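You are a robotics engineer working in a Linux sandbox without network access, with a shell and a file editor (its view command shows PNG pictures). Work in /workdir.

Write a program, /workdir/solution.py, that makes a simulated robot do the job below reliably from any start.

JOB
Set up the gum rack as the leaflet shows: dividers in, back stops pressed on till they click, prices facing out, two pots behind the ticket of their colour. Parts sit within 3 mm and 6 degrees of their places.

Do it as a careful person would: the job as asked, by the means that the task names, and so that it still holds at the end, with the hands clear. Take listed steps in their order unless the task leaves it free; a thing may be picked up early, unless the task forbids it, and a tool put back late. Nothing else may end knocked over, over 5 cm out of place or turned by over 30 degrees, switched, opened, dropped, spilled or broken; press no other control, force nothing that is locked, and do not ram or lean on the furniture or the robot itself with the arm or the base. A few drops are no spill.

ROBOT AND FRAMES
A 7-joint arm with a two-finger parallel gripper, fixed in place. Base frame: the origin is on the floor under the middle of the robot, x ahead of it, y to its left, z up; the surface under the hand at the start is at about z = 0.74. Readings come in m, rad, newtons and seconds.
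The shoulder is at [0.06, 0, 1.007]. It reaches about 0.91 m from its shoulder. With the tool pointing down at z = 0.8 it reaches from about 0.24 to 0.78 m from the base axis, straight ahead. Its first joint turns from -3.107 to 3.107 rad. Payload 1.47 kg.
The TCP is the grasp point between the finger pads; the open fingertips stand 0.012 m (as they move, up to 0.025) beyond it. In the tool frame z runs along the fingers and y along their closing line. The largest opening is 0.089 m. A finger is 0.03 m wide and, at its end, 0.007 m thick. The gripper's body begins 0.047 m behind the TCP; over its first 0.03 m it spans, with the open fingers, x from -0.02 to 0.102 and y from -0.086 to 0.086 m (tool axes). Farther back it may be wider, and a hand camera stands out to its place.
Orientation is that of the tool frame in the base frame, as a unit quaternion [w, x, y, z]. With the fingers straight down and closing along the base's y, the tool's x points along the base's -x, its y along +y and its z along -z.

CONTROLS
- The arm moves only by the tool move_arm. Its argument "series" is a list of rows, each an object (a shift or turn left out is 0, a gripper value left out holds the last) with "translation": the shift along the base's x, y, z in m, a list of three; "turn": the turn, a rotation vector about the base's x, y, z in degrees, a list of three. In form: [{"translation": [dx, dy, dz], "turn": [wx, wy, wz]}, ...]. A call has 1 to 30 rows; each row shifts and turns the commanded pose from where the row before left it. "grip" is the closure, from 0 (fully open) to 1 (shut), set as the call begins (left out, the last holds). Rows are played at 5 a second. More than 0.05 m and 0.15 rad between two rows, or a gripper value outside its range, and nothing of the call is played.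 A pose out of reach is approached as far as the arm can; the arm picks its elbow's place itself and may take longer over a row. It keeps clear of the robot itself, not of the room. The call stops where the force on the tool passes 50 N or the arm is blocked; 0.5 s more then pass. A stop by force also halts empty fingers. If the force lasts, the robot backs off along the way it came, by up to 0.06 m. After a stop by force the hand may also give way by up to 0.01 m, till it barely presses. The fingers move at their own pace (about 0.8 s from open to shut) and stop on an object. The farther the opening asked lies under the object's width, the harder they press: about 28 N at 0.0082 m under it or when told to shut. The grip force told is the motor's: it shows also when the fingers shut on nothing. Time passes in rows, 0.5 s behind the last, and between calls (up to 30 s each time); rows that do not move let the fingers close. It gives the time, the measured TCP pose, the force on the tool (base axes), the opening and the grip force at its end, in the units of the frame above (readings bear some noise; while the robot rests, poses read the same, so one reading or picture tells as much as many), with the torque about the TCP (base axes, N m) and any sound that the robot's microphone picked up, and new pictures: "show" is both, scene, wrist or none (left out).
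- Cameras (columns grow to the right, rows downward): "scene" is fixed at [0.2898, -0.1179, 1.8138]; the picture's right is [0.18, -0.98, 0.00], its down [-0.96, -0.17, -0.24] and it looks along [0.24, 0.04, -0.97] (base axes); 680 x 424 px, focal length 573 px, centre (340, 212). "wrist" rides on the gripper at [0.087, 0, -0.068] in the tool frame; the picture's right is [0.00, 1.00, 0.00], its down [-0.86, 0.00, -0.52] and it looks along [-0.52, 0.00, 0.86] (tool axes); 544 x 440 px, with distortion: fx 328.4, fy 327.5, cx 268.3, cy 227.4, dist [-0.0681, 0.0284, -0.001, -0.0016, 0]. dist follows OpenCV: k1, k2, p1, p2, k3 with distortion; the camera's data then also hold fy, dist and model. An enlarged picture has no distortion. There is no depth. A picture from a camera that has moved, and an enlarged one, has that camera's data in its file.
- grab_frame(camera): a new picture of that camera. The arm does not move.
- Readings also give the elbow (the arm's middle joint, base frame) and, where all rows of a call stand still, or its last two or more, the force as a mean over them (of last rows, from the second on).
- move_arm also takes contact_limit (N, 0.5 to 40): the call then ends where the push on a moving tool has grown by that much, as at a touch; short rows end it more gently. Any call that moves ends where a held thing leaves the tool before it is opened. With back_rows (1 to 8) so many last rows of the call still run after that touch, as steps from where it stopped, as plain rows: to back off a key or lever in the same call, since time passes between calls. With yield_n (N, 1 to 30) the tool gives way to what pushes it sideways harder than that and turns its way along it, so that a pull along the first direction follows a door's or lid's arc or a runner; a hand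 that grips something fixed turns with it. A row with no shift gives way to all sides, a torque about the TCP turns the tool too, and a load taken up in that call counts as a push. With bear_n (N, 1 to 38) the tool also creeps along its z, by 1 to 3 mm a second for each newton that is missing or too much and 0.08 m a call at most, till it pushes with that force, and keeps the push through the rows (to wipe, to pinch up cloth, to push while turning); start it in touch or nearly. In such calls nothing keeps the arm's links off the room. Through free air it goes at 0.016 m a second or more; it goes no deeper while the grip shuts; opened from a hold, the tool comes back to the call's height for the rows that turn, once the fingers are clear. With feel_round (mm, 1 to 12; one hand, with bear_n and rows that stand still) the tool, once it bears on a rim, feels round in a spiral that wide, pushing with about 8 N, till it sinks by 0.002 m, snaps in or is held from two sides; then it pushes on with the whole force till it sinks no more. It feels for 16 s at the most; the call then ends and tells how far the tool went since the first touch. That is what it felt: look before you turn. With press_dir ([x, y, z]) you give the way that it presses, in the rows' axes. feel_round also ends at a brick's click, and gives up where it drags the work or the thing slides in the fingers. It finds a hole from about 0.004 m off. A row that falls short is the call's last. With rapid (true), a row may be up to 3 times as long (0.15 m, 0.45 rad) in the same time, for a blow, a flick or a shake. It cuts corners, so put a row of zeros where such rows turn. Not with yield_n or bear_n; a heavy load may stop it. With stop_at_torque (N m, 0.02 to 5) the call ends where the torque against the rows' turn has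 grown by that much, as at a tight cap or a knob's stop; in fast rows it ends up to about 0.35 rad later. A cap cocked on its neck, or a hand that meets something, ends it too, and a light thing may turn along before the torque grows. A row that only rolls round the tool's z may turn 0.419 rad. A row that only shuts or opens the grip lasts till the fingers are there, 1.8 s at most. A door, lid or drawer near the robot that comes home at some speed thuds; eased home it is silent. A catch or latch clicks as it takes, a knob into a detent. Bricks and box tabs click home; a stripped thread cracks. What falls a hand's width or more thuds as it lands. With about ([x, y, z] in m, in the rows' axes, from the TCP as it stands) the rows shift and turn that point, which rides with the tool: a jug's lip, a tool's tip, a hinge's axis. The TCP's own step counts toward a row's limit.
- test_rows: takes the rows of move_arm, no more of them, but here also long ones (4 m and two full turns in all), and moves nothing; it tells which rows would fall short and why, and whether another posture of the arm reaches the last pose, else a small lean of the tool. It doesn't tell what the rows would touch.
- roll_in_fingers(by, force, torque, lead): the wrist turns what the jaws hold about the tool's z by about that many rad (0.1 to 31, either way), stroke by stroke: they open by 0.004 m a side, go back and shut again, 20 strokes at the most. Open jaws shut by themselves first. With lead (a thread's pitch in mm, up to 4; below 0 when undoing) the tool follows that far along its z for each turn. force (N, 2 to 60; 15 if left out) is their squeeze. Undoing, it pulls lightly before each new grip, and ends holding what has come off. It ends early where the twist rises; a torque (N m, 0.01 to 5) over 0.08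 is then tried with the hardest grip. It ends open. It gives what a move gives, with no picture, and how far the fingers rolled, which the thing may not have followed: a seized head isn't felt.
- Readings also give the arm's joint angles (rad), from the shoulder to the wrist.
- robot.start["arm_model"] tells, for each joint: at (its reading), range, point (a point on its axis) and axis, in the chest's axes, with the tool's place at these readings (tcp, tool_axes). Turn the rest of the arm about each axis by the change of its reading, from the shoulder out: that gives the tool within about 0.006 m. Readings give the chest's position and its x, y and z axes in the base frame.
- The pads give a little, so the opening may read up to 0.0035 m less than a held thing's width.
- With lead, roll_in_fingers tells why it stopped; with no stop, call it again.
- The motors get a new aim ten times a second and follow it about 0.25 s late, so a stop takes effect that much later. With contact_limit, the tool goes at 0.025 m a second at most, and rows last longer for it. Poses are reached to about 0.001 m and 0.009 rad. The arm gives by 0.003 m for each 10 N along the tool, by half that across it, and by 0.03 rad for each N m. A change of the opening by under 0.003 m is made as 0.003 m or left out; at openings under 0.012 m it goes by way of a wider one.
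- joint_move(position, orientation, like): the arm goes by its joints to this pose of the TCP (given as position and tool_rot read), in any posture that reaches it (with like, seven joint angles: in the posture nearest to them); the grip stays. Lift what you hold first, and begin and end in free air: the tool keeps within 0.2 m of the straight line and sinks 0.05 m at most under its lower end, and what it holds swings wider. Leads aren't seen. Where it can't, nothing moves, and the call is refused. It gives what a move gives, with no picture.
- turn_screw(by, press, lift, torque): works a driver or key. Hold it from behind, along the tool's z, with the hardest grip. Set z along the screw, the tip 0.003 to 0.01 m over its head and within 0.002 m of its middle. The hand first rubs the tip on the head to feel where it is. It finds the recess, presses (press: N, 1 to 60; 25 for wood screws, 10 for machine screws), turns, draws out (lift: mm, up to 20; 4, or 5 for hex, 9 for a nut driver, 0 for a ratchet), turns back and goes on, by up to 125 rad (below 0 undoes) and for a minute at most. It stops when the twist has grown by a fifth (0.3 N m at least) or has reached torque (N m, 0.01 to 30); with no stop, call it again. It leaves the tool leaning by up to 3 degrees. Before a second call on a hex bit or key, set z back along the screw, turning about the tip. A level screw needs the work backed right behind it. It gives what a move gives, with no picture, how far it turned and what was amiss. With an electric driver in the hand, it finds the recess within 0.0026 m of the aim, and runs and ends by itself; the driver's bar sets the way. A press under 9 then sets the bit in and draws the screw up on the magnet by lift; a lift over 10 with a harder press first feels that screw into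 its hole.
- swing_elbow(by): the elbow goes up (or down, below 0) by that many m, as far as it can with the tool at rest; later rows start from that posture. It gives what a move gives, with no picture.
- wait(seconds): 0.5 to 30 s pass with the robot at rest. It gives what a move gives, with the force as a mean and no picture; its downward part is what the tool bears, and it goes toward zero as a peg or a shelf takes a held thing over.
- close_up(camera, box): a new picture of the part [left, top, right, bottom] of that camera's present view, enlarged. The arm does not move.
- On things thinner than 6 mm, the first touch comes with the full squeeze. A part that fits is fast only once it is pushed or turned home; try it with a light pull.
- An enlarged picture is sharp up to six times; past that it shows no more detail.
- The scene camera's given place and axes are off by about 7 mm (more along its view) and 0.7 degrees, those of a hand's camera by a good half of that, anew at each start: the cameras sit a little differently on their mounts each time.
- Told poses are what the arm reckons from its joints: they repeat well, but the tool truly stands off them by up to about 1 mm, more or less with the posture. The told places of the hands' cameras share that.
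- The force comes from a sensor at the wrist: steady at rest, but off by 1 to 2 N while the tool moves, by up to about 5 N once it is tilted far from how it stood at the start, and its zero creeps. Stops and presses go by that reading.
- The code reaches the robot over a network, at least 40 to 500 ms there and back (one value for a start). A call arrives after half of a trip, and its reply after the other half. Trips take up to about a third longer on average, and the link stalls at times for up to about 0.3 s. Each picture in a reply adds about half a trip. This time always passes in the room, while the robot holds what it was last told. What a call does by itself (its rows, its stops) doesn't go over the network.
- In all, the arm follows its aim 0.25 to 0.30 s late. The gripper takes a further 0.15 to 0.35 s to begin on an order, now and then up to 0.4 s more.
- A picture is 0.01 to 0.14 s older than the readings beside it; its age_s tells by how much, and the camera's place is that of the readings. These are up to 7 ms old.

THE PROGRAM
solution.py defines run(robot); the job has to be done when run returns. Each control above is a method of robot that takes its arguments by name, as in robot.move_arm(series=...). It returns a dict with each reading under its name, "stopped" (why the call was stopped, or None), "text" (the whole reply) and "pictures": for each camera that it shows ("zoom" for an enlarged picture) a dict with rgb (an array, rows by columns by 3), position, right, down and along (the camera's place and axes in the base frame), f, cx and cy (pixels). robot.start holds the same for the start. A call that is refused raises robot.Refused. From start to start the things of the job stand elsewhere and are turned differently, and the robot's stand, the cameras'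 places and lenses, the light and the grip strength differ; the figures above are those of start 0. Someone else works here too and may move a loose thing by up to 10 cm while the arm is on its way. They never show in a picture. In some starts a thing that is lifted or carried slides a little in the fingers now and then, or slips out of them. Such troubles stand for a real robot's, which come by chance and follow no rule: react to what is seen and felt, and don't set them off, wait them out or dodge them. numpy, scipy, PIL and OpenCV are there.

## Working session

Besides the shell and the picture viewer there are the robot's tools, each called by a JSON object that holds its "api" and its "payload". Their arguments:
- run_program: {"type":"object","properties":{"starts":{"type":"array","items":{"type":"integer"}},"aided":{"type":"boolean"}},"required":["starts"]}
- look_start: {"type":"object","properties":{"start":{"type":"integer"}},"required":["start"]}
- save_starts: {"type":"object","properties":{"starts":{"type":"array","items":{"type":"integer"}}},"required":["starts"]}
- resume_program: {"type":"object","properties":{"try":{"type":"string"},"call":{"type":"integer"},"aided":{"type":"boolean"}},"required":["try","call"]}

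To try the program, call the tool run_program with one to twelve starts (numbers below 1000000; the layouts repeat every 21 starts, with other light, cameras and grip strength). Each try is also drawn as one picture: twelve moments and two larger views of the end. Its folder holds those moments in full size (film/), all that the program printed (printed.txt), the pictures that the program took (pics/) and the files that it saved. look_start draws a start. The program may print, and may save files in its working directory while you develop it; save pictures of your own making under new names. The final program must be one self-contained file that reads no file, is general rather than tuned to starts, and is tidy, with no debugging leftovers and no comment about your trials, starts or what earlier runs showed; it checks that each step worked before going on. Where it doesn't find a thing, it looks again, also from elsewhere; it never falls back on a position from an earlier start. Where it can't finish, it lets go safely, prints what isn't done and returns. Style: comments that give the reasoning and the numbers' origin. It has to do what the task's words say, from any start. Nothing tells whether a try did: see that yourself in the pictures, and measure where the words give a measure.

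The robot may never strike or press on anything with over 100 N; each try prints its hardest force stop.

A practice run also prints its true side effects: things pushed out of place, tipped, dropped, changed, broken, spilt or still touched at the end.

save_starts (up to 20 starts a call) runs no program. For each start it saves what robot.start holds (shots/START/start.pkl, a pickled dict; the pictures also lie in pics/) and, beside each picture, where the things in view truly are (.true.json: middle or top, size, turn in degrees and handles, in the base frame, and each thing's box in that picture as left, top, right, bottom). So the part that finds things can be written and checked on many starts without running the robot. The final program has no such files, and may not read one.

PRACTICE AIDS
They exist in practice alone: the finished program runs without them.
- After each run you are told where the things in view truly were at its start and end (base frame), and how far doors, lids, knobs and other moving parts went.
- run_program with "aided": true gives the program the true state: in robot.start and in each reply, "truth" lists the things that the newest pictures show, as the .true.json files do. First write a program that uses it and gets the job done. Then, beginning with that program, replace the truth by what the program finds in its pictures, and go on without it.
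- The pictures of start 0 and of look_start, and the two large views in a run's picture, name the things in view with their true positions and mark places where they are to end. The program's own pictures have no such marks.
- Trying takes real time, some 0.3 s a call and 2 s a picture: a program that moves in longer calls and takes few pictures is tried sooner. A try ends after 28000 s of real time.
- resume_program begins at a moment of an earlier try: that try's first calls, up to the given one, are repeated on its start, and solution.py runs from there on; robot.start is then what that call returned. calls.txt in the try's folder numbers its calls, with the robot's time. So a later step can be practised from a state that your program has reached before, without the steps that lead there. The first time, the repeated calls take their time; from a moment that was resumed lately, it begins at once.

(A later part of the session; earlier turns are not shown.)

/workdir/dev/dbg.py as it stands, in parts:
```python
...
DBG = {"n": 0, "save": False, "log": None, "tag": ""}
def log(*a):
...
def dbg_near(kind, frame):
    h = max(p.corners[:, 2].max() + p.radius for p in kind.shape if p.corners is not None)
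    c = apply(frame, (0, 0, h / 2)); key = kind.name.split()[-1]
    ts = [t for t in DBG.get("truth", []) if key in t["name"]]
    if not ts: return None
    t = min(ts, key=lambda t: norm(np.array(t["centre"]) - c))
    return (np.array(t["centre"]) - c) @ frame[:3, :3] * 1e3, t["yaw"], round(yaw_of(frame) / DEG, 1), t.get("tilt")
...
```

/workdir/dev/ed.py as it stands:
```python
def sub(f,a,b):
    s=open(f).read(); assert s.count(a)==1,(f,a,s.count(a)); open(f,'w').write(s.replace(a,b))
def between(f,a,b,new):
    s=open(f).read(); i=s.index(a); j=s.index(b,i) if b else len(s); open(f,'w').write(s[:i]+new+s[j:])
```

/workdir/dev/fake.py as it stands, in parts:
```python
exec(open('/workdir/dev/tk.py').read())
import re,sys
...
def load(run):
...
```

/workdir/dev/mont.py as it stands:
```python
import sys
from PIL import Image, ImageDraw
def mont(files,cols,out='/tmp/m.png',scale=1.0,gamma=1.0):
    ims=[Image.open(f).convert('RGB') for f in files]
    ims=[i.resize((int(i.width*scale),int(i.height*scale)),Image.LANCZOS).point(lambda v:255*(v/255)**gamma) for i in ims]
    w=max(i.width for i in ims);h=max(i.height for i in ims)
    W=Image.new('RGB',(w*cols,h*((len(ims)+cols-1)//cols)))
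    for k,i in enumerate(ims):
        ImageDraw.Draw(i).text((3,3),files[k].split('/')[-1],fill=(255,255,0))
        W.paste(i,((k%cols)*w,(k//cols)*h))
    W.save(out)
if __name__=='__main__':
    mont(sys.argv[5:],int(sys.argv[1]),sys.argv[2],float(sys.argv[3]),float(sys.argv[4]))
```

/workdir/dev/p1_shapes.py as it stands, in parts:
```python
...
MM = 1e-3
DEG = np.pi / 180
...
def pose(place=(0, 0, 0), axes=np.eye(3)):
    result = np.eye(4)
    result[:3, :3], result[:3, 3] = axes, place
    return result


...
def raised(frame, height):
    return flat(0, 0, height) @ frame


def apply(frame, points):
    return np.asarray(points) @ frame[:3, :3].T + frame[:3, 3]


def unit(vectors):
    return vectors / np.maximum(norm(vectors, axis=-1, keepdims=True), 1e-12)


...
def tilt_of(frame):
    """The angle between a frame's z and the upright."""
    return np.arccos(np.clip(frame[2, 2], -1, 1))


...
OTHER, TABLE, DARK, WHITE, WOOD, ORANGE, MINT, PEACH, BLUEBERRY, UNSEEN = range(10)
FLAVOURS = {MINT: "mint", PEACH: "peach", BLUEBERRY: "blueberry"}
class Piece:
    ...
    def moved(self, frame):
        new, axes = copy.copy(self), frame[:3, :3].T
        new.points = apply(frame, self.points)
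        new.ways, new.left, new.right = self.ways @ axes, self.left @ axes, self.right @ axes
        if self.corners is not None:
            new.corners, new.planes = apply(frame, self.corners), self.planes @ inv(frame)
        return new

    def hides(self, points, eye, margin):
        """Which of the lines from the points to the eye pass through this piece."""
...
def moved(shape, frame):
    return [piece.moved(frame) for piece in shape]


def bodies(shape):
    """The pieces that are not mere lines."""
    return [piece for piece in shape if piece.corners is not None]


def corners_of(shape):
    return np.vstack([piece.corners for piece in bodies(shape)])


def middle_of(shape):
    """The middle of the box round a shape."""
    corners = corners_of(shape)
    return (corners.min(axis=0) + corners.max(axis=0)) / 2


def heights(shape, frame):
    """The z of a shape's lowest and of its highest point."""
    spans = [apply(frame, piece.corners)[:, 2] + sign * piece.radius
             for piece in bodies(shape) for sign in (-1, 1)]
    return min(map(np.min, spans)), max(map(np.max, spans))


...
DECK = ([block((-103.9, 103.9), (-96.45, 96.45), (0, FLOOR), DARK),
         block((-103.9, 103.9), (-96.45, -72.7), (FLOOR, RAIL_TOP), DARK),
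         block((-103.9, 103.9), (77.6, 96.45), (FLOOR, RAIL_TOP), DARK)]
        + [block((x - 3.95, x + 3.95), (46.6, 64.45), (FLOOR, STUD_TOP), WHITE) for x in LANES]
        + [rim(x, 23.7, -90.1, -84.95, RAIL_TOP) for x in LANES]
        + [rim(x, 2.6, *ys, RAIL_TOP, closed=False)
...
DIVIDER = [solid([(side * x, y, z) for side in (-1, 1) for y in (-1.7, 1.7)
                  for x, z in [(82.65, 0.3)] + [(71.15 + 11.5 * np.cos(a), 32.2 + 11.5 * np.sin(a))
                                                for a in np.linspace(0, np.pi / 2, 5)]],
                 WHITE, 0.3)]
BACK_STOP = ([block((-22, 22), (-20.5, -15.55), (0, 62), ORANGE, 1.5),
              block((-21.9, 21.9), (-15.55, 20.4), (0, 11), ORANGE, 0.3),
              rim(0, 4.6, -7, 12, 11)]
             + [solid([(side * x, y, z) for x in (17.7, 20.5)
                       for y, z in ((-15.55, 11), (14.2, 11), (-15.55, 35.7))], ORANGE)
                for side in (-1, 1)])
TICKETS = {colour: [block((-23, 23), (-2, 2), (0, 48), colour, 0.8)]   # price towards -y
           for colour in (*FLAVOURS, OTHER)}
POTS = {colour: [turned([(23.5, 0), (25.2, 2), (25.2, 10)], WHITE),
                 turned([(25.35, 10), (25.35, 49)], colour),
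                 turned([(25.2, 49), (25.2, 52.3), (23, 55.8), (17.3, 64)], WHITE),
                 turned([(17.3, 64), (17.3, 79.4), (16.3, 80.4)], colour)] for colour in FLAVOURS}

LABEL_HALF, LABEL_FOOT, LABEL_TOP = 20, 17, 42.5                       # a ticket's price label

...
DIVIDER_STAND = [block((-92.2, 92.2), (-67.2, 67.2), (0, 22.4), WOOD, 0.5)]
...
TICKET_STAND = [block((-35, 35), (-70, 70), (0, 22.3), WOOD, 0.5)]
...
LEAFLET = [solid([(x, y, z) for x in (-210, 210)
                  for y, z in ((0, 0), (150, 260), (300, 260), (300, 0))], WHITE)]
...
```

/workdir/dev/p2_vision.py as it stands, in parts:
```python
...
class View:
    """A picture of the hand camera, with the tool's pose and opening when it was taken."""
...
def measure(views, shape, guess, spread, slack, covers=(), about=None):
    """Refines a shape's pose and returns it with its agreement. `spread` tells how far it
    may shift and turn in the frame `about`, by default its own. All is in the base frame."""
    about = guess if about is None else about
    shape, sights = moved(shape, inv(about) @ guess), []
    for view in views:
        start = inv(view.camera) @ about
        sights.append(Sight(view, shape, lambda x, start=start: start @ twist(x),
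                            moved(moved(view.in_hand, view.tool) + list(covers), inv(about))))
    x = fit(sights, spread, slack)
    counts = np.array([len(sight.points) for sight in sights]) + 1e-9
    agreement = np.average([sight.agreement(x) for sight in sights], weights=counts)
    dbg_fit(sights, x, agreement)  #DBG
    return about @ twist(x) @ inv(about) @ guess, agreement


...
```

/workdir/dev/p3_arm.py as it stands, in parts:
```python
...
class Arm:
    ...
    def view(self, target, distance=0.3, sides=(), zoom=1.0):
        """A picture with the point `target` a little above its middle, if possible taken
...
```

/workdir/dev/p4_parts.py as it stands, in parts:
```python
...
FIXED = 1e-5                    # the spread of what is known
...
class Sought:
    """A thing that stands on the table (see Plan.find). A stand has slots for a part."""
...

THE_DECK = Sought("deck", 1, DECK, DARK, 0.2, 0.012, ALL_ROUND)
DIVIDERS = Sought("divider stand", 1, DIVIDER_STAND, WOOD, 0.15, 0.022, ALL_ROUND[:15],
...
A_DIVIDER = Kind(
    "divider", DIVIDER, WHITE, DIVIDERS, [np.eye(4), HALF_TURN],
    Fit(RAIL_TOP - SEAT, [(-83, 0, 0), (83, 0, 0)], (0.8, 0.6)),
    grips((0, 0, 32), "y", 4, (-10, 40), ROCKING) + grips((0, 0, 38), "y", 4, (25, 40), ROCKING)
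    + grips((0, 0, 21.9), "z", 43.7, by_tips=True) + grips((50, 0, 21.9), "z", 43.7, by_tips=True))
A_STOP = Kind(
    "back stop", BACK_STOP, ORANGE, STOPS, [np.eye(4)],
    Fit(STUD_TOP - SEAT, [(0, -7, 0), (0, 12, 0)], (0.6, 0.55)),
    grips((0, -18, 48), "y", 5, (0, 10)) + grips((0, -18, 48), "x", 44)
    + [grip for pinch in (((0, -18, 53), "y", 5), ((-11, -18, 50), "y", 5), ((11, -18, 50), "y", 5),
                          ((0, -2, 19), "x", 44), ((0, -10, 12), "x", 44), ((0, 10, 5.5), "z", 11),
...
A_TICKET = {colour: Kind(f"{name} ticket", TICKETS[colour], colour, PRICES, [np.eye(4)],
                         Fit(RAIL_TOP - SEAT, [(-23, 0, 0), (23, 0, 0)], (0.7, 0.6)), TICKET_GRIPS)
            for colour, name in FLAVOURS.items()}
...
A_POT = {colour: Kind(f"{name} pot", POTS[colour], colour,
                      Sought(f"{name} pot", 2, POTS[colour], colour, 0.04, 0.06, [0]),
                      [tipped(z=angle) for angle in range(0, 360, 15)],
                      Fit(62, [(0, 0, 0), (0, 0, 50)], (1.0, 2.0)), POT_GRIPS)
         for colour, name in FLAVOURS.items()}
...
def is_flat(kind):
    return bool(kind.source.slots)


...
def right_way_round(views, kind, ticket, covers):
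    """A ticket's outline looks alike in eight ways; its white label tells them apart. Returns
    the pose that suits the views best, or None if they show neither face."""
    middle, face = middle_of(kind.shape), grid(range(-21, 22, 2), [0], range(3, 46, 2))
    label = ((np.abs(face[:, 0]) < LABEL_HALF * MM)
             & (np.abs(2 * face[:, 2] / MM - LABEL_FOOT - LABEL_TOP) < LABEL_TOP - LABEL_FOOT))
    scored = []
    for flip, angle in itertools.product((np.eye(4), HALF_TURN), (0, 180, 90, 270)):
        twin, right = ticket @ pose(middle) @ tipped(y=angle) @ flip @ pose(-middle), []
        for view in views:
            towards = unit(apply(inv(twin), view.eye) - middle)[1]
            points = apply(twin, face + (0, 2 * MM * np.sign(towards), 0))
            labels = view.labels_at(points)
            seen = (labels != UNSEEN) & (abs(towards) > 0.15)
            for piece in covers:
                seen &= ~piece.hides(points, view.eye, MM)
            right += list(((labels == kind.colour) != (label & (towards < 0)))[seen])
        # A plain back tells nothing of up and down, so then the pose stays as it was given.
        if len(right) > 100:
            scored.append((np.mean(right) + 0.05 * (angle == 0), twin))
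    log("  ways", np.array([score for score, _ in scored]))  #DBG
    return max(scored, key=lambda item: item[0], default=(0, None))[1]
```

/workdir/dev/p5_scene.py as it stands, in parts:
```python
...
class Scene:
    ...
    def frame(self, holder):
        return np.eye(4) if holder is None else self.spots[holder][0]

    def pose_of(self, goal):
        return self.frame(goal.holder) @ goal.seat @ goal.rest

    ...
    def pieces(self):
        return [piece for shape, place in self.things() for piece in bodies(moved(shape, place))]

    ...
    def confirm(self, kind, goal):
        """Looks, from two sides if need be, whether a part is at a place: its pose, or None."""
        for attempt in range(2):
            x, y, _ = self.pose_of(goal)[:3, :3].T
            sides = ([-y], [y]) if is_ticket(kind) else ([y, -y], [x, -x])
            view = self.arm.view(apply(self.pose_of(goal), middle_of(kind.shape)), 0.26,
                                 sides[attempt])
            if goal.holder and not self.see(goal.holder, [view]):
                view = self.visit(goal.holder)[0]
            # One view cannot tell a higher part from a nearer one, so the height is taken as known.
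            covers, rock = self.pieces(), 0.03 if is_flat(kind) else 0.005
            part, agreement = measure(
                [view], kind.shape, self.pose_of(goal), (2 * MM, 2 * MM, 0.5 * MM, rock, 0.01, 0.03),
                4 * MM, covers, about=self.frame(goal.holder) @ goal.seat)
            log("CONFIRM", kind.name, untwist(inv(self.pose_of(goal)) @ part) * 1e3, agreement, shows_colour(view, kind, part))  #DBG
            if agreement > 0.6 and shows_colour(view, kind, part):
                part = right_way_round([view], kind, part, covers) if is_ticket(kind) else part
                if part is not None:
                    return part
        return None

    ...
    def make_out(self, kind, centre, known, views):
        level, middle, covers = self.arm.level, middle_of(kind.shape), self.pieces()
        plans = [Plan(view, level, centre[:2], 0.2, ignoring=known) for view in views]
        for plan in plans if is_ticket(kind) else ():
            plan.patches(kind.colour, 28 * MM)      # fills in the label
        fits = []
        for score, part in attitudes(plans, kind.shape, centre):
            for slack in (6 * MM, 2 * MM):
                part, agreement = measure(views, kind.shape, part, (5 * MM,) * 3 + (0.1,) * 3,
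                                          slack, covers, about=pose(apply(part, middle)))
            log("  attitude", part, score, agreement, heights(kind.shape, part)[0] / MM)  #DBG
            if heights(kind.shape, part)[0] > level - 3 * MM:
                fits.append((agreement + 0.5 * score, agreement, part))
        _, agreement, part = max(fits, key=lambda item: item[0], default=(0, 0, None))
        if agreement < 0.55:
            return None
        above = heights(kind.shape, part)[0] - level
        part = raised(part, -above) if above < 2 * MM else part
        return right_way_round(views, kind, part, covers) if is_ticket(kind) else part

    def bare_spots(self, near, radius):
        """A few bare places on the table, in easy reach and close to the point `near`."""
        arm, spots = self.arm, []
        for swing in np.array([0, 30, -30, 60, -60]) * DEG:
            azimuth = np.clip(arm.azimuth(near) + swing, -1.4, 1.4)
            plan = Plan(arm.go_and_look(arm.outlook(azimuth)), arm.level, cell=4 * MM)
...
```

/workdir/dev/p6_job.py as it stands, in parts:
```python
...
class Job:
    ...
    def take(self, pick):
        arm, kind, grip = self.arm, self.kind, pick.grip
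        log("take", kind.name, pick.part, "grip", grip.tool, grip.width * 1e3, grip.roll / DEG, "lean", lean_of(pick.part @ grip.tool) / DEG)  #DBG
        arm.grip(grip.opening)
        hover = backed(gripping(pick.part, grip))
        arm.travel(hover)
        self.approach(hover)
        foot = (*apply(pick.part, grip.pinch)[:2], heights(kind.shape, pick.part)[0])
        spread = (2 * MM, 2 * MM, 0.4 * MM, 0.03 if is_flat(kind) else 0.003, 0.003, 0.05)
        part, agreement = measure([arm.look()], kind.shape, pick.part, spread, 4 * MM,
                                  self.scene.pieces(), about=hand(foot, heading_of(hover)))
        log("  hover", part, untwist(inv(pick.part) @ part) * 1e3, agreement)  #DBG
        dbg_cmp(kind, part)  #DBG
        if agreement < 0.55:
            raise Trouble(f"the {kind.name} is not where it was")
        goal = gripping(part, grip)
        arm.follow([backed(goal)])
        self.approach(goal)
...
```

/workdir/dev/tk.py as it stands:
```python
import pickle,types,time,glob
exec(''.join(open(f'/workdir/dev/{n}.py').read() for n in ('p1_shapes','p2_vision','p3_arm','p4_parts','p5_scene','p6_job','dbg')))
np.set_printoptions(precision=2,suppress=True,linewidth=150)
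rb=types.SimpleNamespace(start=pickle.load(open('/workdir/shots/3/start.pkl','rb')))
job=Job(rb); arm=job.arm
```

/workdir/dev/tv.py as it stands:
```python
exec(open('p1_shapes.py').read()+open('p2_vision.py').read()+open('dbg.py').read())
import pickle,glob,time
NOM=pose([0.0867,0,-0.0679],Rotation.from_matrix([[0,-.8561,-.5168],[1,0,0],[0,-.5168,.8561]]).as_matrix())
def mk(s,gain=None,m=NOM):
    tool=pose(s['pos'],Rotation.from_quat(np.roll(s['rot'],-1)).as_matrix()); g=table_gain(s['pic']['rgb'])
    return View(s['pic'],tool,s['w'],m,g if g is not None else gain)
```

View /workdir/dev/m.png

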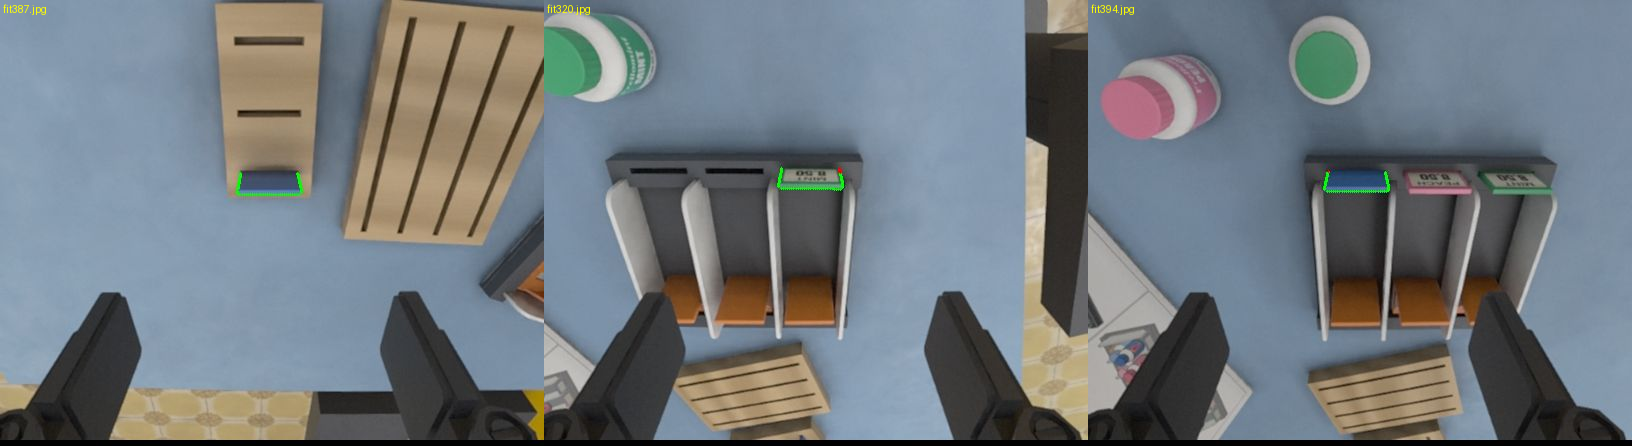

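```bash
cd /workdir && grep -B12 -A22 "SLID \[-1.90" runs/012_start21/log.txt | grep -v "      t " | cut -c1-150; cd dev; python3 - <<'EOF'
from ed import *
sub('p1_shapes.py','20, 17, 42.5 ','20, 17, 45   ')
sub('p4_parts.py','''            seen = (labels != UNSEEN) & (abs(towards) > 0.15)
            for piece in covers:
                seen &= ~piece.hides(points, view.eye, MM)
            right += list(((labels == kind.colour) != (label & (towards < 0)))[seen])
''','''            # In the shade the blue ticket is as dull as the table, and the label as dark as the deck.
            plain = np.isin(labels, [kind.colour] + [TABLE] * (kind.colour == BLUEBERRY))
            seen = (plain | np.isin(labels, (WHITE, DARK, WOOD))) & (abs(towards) > 0.15)
            for piece in covers:
                seen &= ~piece.hides(points + 4 * MM * unit(view.eye - points), view.eye, MM)
            right += list((plain != (label & (towards < 0)))[seen])
''')
sub('p2_vision.py','''    about = guess if about is None else about
    shape, sights''','''    about = guess if about is None else about
    lowest = heights(shape, guess)[0]       # what it merely stands on cannot hide it
    covers = [piece for piece in bodies(covers) if piece.corners[:, 2].max() > lowest + 3 * MM]
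    shape, sights''')
sub('p2_vision.py','view.tool) + list(covers), inv(about))','view.tool) + covers, inv(about))')
between('p5_scene.py','            # One view cannot tell','            log("CONFIRM"','''            # One view cannot tell a higher part from a nearer one, so the height is taken as
            # known. In a slot, so is the place of the foot; there the part can only lean.
            in_slot = is_flat(kind) and goal.holder
            spread = (MM, 0.3 * MM, 0.4 * MM, 0.05) if in_slot else (2 * MM, 2 * MM, 0.4 * MM, 0.005)
            covers = self.pieces()
            part, agreement = measure([view], kind.shape, self.pose_of(goal), spread + (0.01, 0.02),
                                      4 * MM, covers, about=self.frame(goal.holder) @ goal.seat)
''')
between('p5_scene.py','        _, agreement, part = max(fits','        return right_way_round(views','''        _, agreement, part = max(fits, key=lambda item: item[0], default=(0, 0, None))
        if agreement < 0.55:
            return None
        # Most likely it rests on one of its faces, and on the table.
        level_part, level_agreement = measure(
            views, kind.shape, settled(kind.shape, part), (MM, MM, MM, FIXED, FIXED, 0.02), 2 * MM,
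            covers, about=pose(apply(part, middle)))
        log("  settled", level_part, level_agreement, agreement, heights(kind.shape, level_part)[0] / MM)  #DBG
        if level_agreement > agreement - 0.1:
            above = heights(kind.shape, level_part)[0] - level
            part = raised(level_part, -above * (above < 3 * MM))
''')
sub('p4_parts.py','''THE_DECK = Sought(''','''def settled(shape, part):
    """The pose, turned about the part's middle until the nearest large face is down."""
    hull = ConvexHull(apply(part, corners_of(shape)))
    sides = hull.points[hull.simplices[:, 1:]] - hull.points[hull.simplices[:, :1]]
    areas = norm(np.cross(sides[:, 0], sides[:, 1]), axis=1) / 2
    normals = hull.equations[areas > 30 * MM ** 2, :3]
    turn = Rotation.align_vectors([(0, 0, -1)], [normals[normals[:, 2].argmin()]])[0].as_matrix()
    middle = apply(part, middle_of(shape))
    return pose(middle, turn) @ pose(-middle) @ part


THE_DECK = Sought(''')
sub('p6_job.py','''        spread = (2 * MM, 2 * MM, 0.4 * MM, 0.03 if is_flat(kind) else 0.003, 0.003, 0.05)
''','''        rocks = is_flat(kind) and abs(pick.part[2, 1]) < 0.2
        spread = (2 * MM, 2 * MM, 0.4 * MM, 0.03 if rocks else 0.002, 0.002, 0.05)
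''')
EOF
cat > tstray.py <<'EOF'
exec(open('/workdir/dev/tk.py').read())
import sys
KINDS={k.name:k for k in [A_DIVIDER,A_STOP,*A_TICKET.values(),*A_POT.values()]}
shapes = [DECK, DIVIDER, BACK_STOP, DIVIDER_STAND, TICKET_STAND, *TICKETS.values(), *POTS.values()]
verbose='-v' in sys.argv
if not verbose: log=lambda *a:None
for f in sys.argv[1:]:
    if f=='-v': continue
    d=pickle.load(open(f,'rb')); kind=KINDS[d['name']]
    views=[View(dict(p,rgb=cv2.imdecode(p['rgb'],1)),t,d['w'],d['mount'],g) for p,t,g in zip(d['pics'],d['tools'],d['gain'])]
    sc=job.scene; arm.level=d['level']; arm.leaflet=d['leaflet']; sc.things=lambda:[(shapes[i],p) for i,p in d['things']]
    alike = {ORANGE} if kind is A_STOP else {kind.colour, OTHER, *FLAVOURS}
    known=[p for p in sc.pieces() if p.colour in alike]+moved(LEAFLET,arm.leaflet)
    DBG['truth']=d['truth']; t=time.time()
    part=sc.make_out(kind,d['centre'],known,views)
    if part is None: print(f[-28:],kind.name,'NONE',d['centre'].round(3)); continue
    r=dbg_near(kind,part)
    print(f[-28:],kind.name,'tilt %.1f low %.1f'%(tilt_of(part)/DEG,(heights(kind.shape,part)[0]-arm.level)*1e3),r and (r[0].round(1),r[1:]),'%.0fs'%(time.time()-t))
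    DBG['save']=True; DBG['tag']='/workdir/dev/s_'; DBG['n']=sys.argv.index(f)-1
    _log=log; log=lambda *a:None
    measure(views,kind.shape,part,(1e-6,)*6,0.5*MM,sc.pieces()); DBG['save']=False; log=_log
EOF
export OMP_NUM_THREADS=1; python3 tstray.py ../runs/012_start22/stray*.pkl
```

```text
  at grasp [-0.39 0.29 -0.40 -4.07 0.70 -7.80] [-0.35 0.66 -0.11 1.51 0.09 0.97 0.04]
  gripped 33.60
  lifted 33.60 None
put deck <475.6 -101.4 750.0|0.0 0.0 70.1> lean 0.19
   fit 545 [0.87 -0.04 0.86 -0.09 6.92 -0.72] agree 0.54 [149, 105]
  held [0.87 -0.04 0.86 -0.09 6.92 -0.72] 0.54
    truth-est [0.35 -0.79 -5.55] -47.00 70.10 0
   fit 546 [-1.90 0.00 2.16 -0.00 49.24 0.00] agree 0.74 [143, 99]
  SLID [-1.90 0.00 2.16 -0.00 49.24 0.00] 0.74
   fit 547 [-0.12 0.05 0.07 0.02 1.31 0.36] agree 0.72 [143, 99]
  held [-0.12 0.05 0.07 0.02 1.31 0.36] 0.72
    truth-est [-0.83 -0.87 -4.29] -47.00 70.00 0
   fit 548 [-0.12 0.69 -1.17 -0.30 1.08 1.69] agree 0.73 [1135]
  deck <491.3 -57.6 738.6|-0.0 0.1 -19.8> 0.73
   fit 549 [0.21 0.12 0.46 -0.70 -6.71 0.01] agree 0.74 [141, 97]
  held [0.21 0.12 0.46 -0.70 -6.71 0.01] 0.74
    truth-est [-0.47 0.20 -3.55] -47.00 70.20 3
   fit 550 [0.13 0.49 -0.84 2.13 -0.53 0.56] agree 0.63 [1045, 342]
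  deck <491.6 -57.2 738.9|0.1 -0.1 -19.8> 0.63
  line 1.12 0.28 [0.00 1.00 0.00 0.00 1.00 0.00]
  line 1.40 0.25 [0.00 0.00 0.00 -2.00 0.00 0.00]
  line 0.86 0.23 [0.00 0.00 0.00 1.00 0.00 0.00]
  line 0.19 0.19 [0.00 0.00 0.00 0.00 0.00 0.00]
  down 5.82 stopped in row 4: the force on the tool changed by as much as was asked; the commanded pose now lies on the row's line, as far along as th
uns/012_start22/stray001.pkl blueberry ticket tilt 90.0 low 22.7 (array([ 0.3,  0.9, -0.6]), (-126.0, np.float64(-126.3), 90)) 2s
uns/012_start22/stray002.pkl blueberry ticket tilt 87.0 low -2.4 (array([-0.7,  0. , -0.3]), (-120.0, np.float64(60.1), 90)) 3s
uns/012_start22/stray003.pkl blueberry ticket tilt 90.0 low 0.0 (array([0.7, 0.2, 0.1]), (-180.0, np.float64(-179.7), 90)) 3s
```

```bash
cd /workdir && python3 dev/mont.py 1 dev/m.png 1.2 1 runs/012_start21/fit545.jpg runs/012_start21/fit546.jpg; grep -h "  held" runs/012_start2*/log.txt | awk '{print $NF}' | tr '\n' ' '; cd dev; python3 tstray.py -v ../runs/012_start22/stray002.pkl | grep settled
```

```text
1.00 1.00 1.00 1.00 1.00 1.00 1.00 1.00 0.99 0.67 0.96 0.64 0.88 0.99 0.68 0.96 1.00 1.00 1.00 1.00 1.00 0.95 1.00 0.98 1.00 0.86 0.92 0.92 0.89 0.93 0.95 0.91 0.96 0.54 0.72 0.74 0.83 0.95 1.00 1.00 1.00 1.00 1.00 1.00 1.00 1.00 0.96 0.66 0.95 0.69 0.96 0.67 0.93 0.97 0.93 0.98 0.97 1.00 0.98 0.98 0.95 0.89 0.91 0.83 0.90 0.86 0.84 0.91 0.88 0.86 0.91 0.84 0.87   settled <418.1 277.6 742.0|-52.4 90.8 -90.8> 0.74 0.90 739.96
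```

View /workdir/dev/m.png

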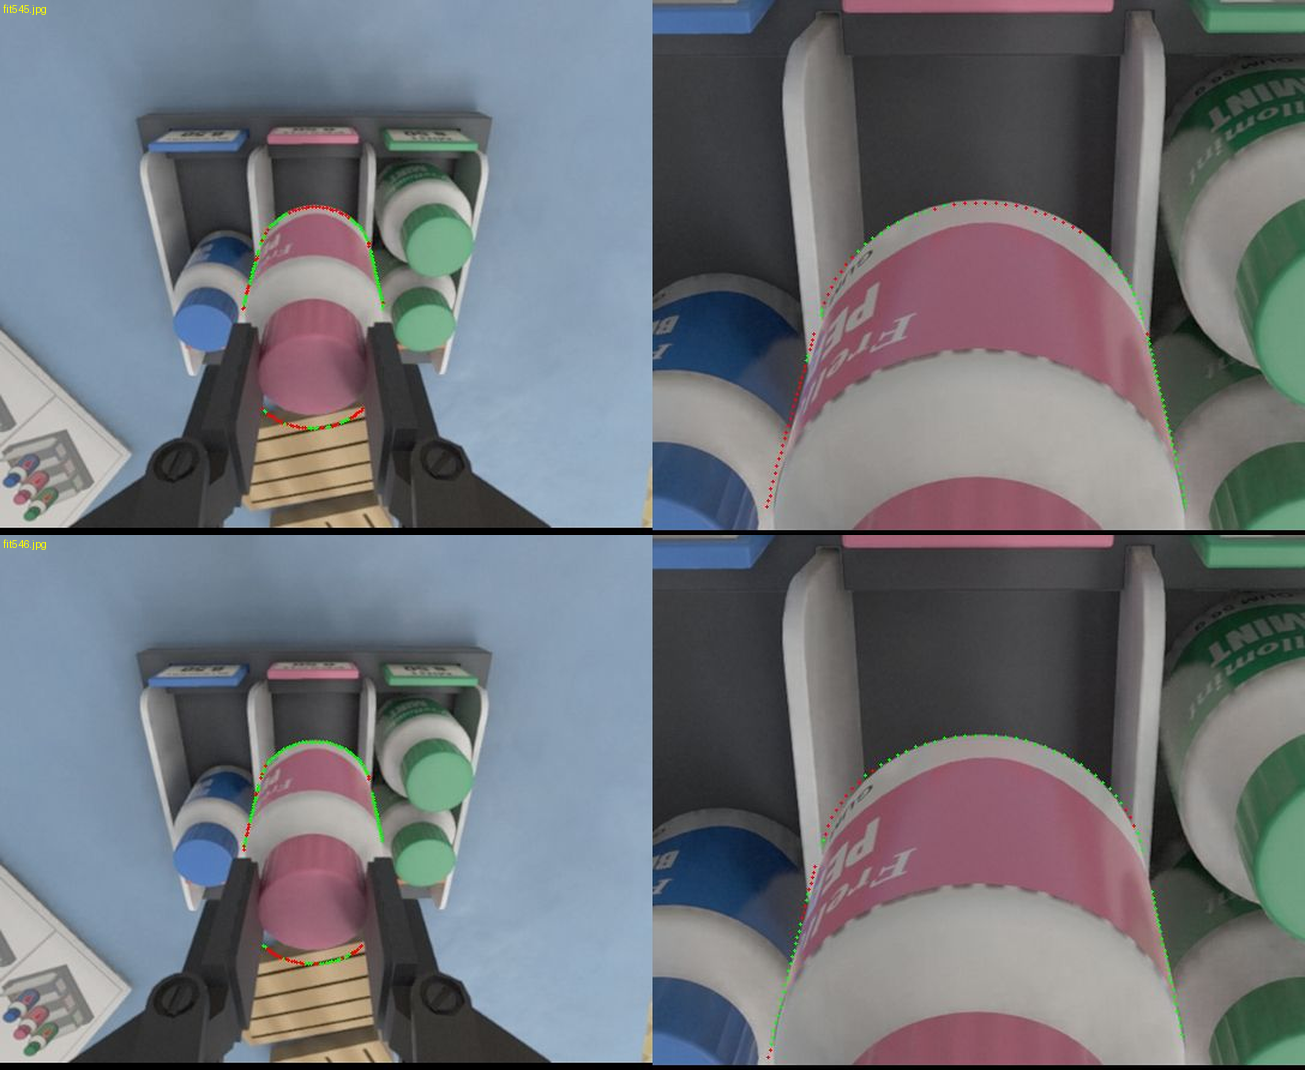

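```bash
cd /workdir && n=$(grep -B1 "  held.* 0.6[4-9]" runs/012_start22/log.txt | grep "   fit" | awk '{printf "runs/012_start22/fit%03d.jpg ",$2}' | cut -d' ' -f1,2); python3 dev/mont.py 1 dev/m.png 1.2 1 $n; cat dev/t3.py | head -30
```

```text
exec(open('tv.py').read())
np.set_printoptions(precision=2,suppress=True,linewidth=150)
def load(pattern,key):
    out=[]
    for f in sorted(glob.glob(pattern)):
        d=pickle.load(open(f,'rb'))
        if key in d['name']:
            vs=[View(dict(p,rgb=cv2.imdecode(p['rgb'],1)),d['tool'],d['w'],d['mount'],g) for p,g in zip(d['pics'],d['gain'])]
            out.append((f,d,vs))
    return out
if __name__=='__main__':
  L=load('../runs/010_start*/held*.pkl','pot')
  col={v:k for k,v in FLAVOURS.items()}
  # residuals by region with the anchor pose
  import collections
  R=collections.defaultdict(list)
  for f,d,vs in L:
    c=col[d['name'].split()[0]]; g=d['tool']@d['anchor']
    for i,v in enumerate(vs):
        s=Sight(v,POTS[c],lambda x,st=inv(v.camera)@g: st@twist(x),moved(finger_shape(v.opening),inv(g)@v.tool))
        s.match(np.zeros(6),2*MM); m=-s.misses(np.zeros(6))
        depth=apply(s.place(np.zeros(6)),s.points)[:,2]; m=m*depth/v.focal[0]*1e3
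        q=apply(d['anchor'],s.points); 
        for name,sel in (('bottom mid',(s.points[:,2]<.003)&(abs(q[:,1])<.012)),('bottom side',(s.points[:,2]<.003)&(abs(q[:,1])>.016)),('side',(s.points[:,2]>.01)&(s.points[:,2]<.05)),('cap',s.points[:,2]>.07)):
            if (sel&s.clear).sum()>3: R[name,i].append(np.median(m[sel&s.clear]))
  for k,v in R.items(): print(k,len(v),np.percentile(v,[10,50,90]))
```

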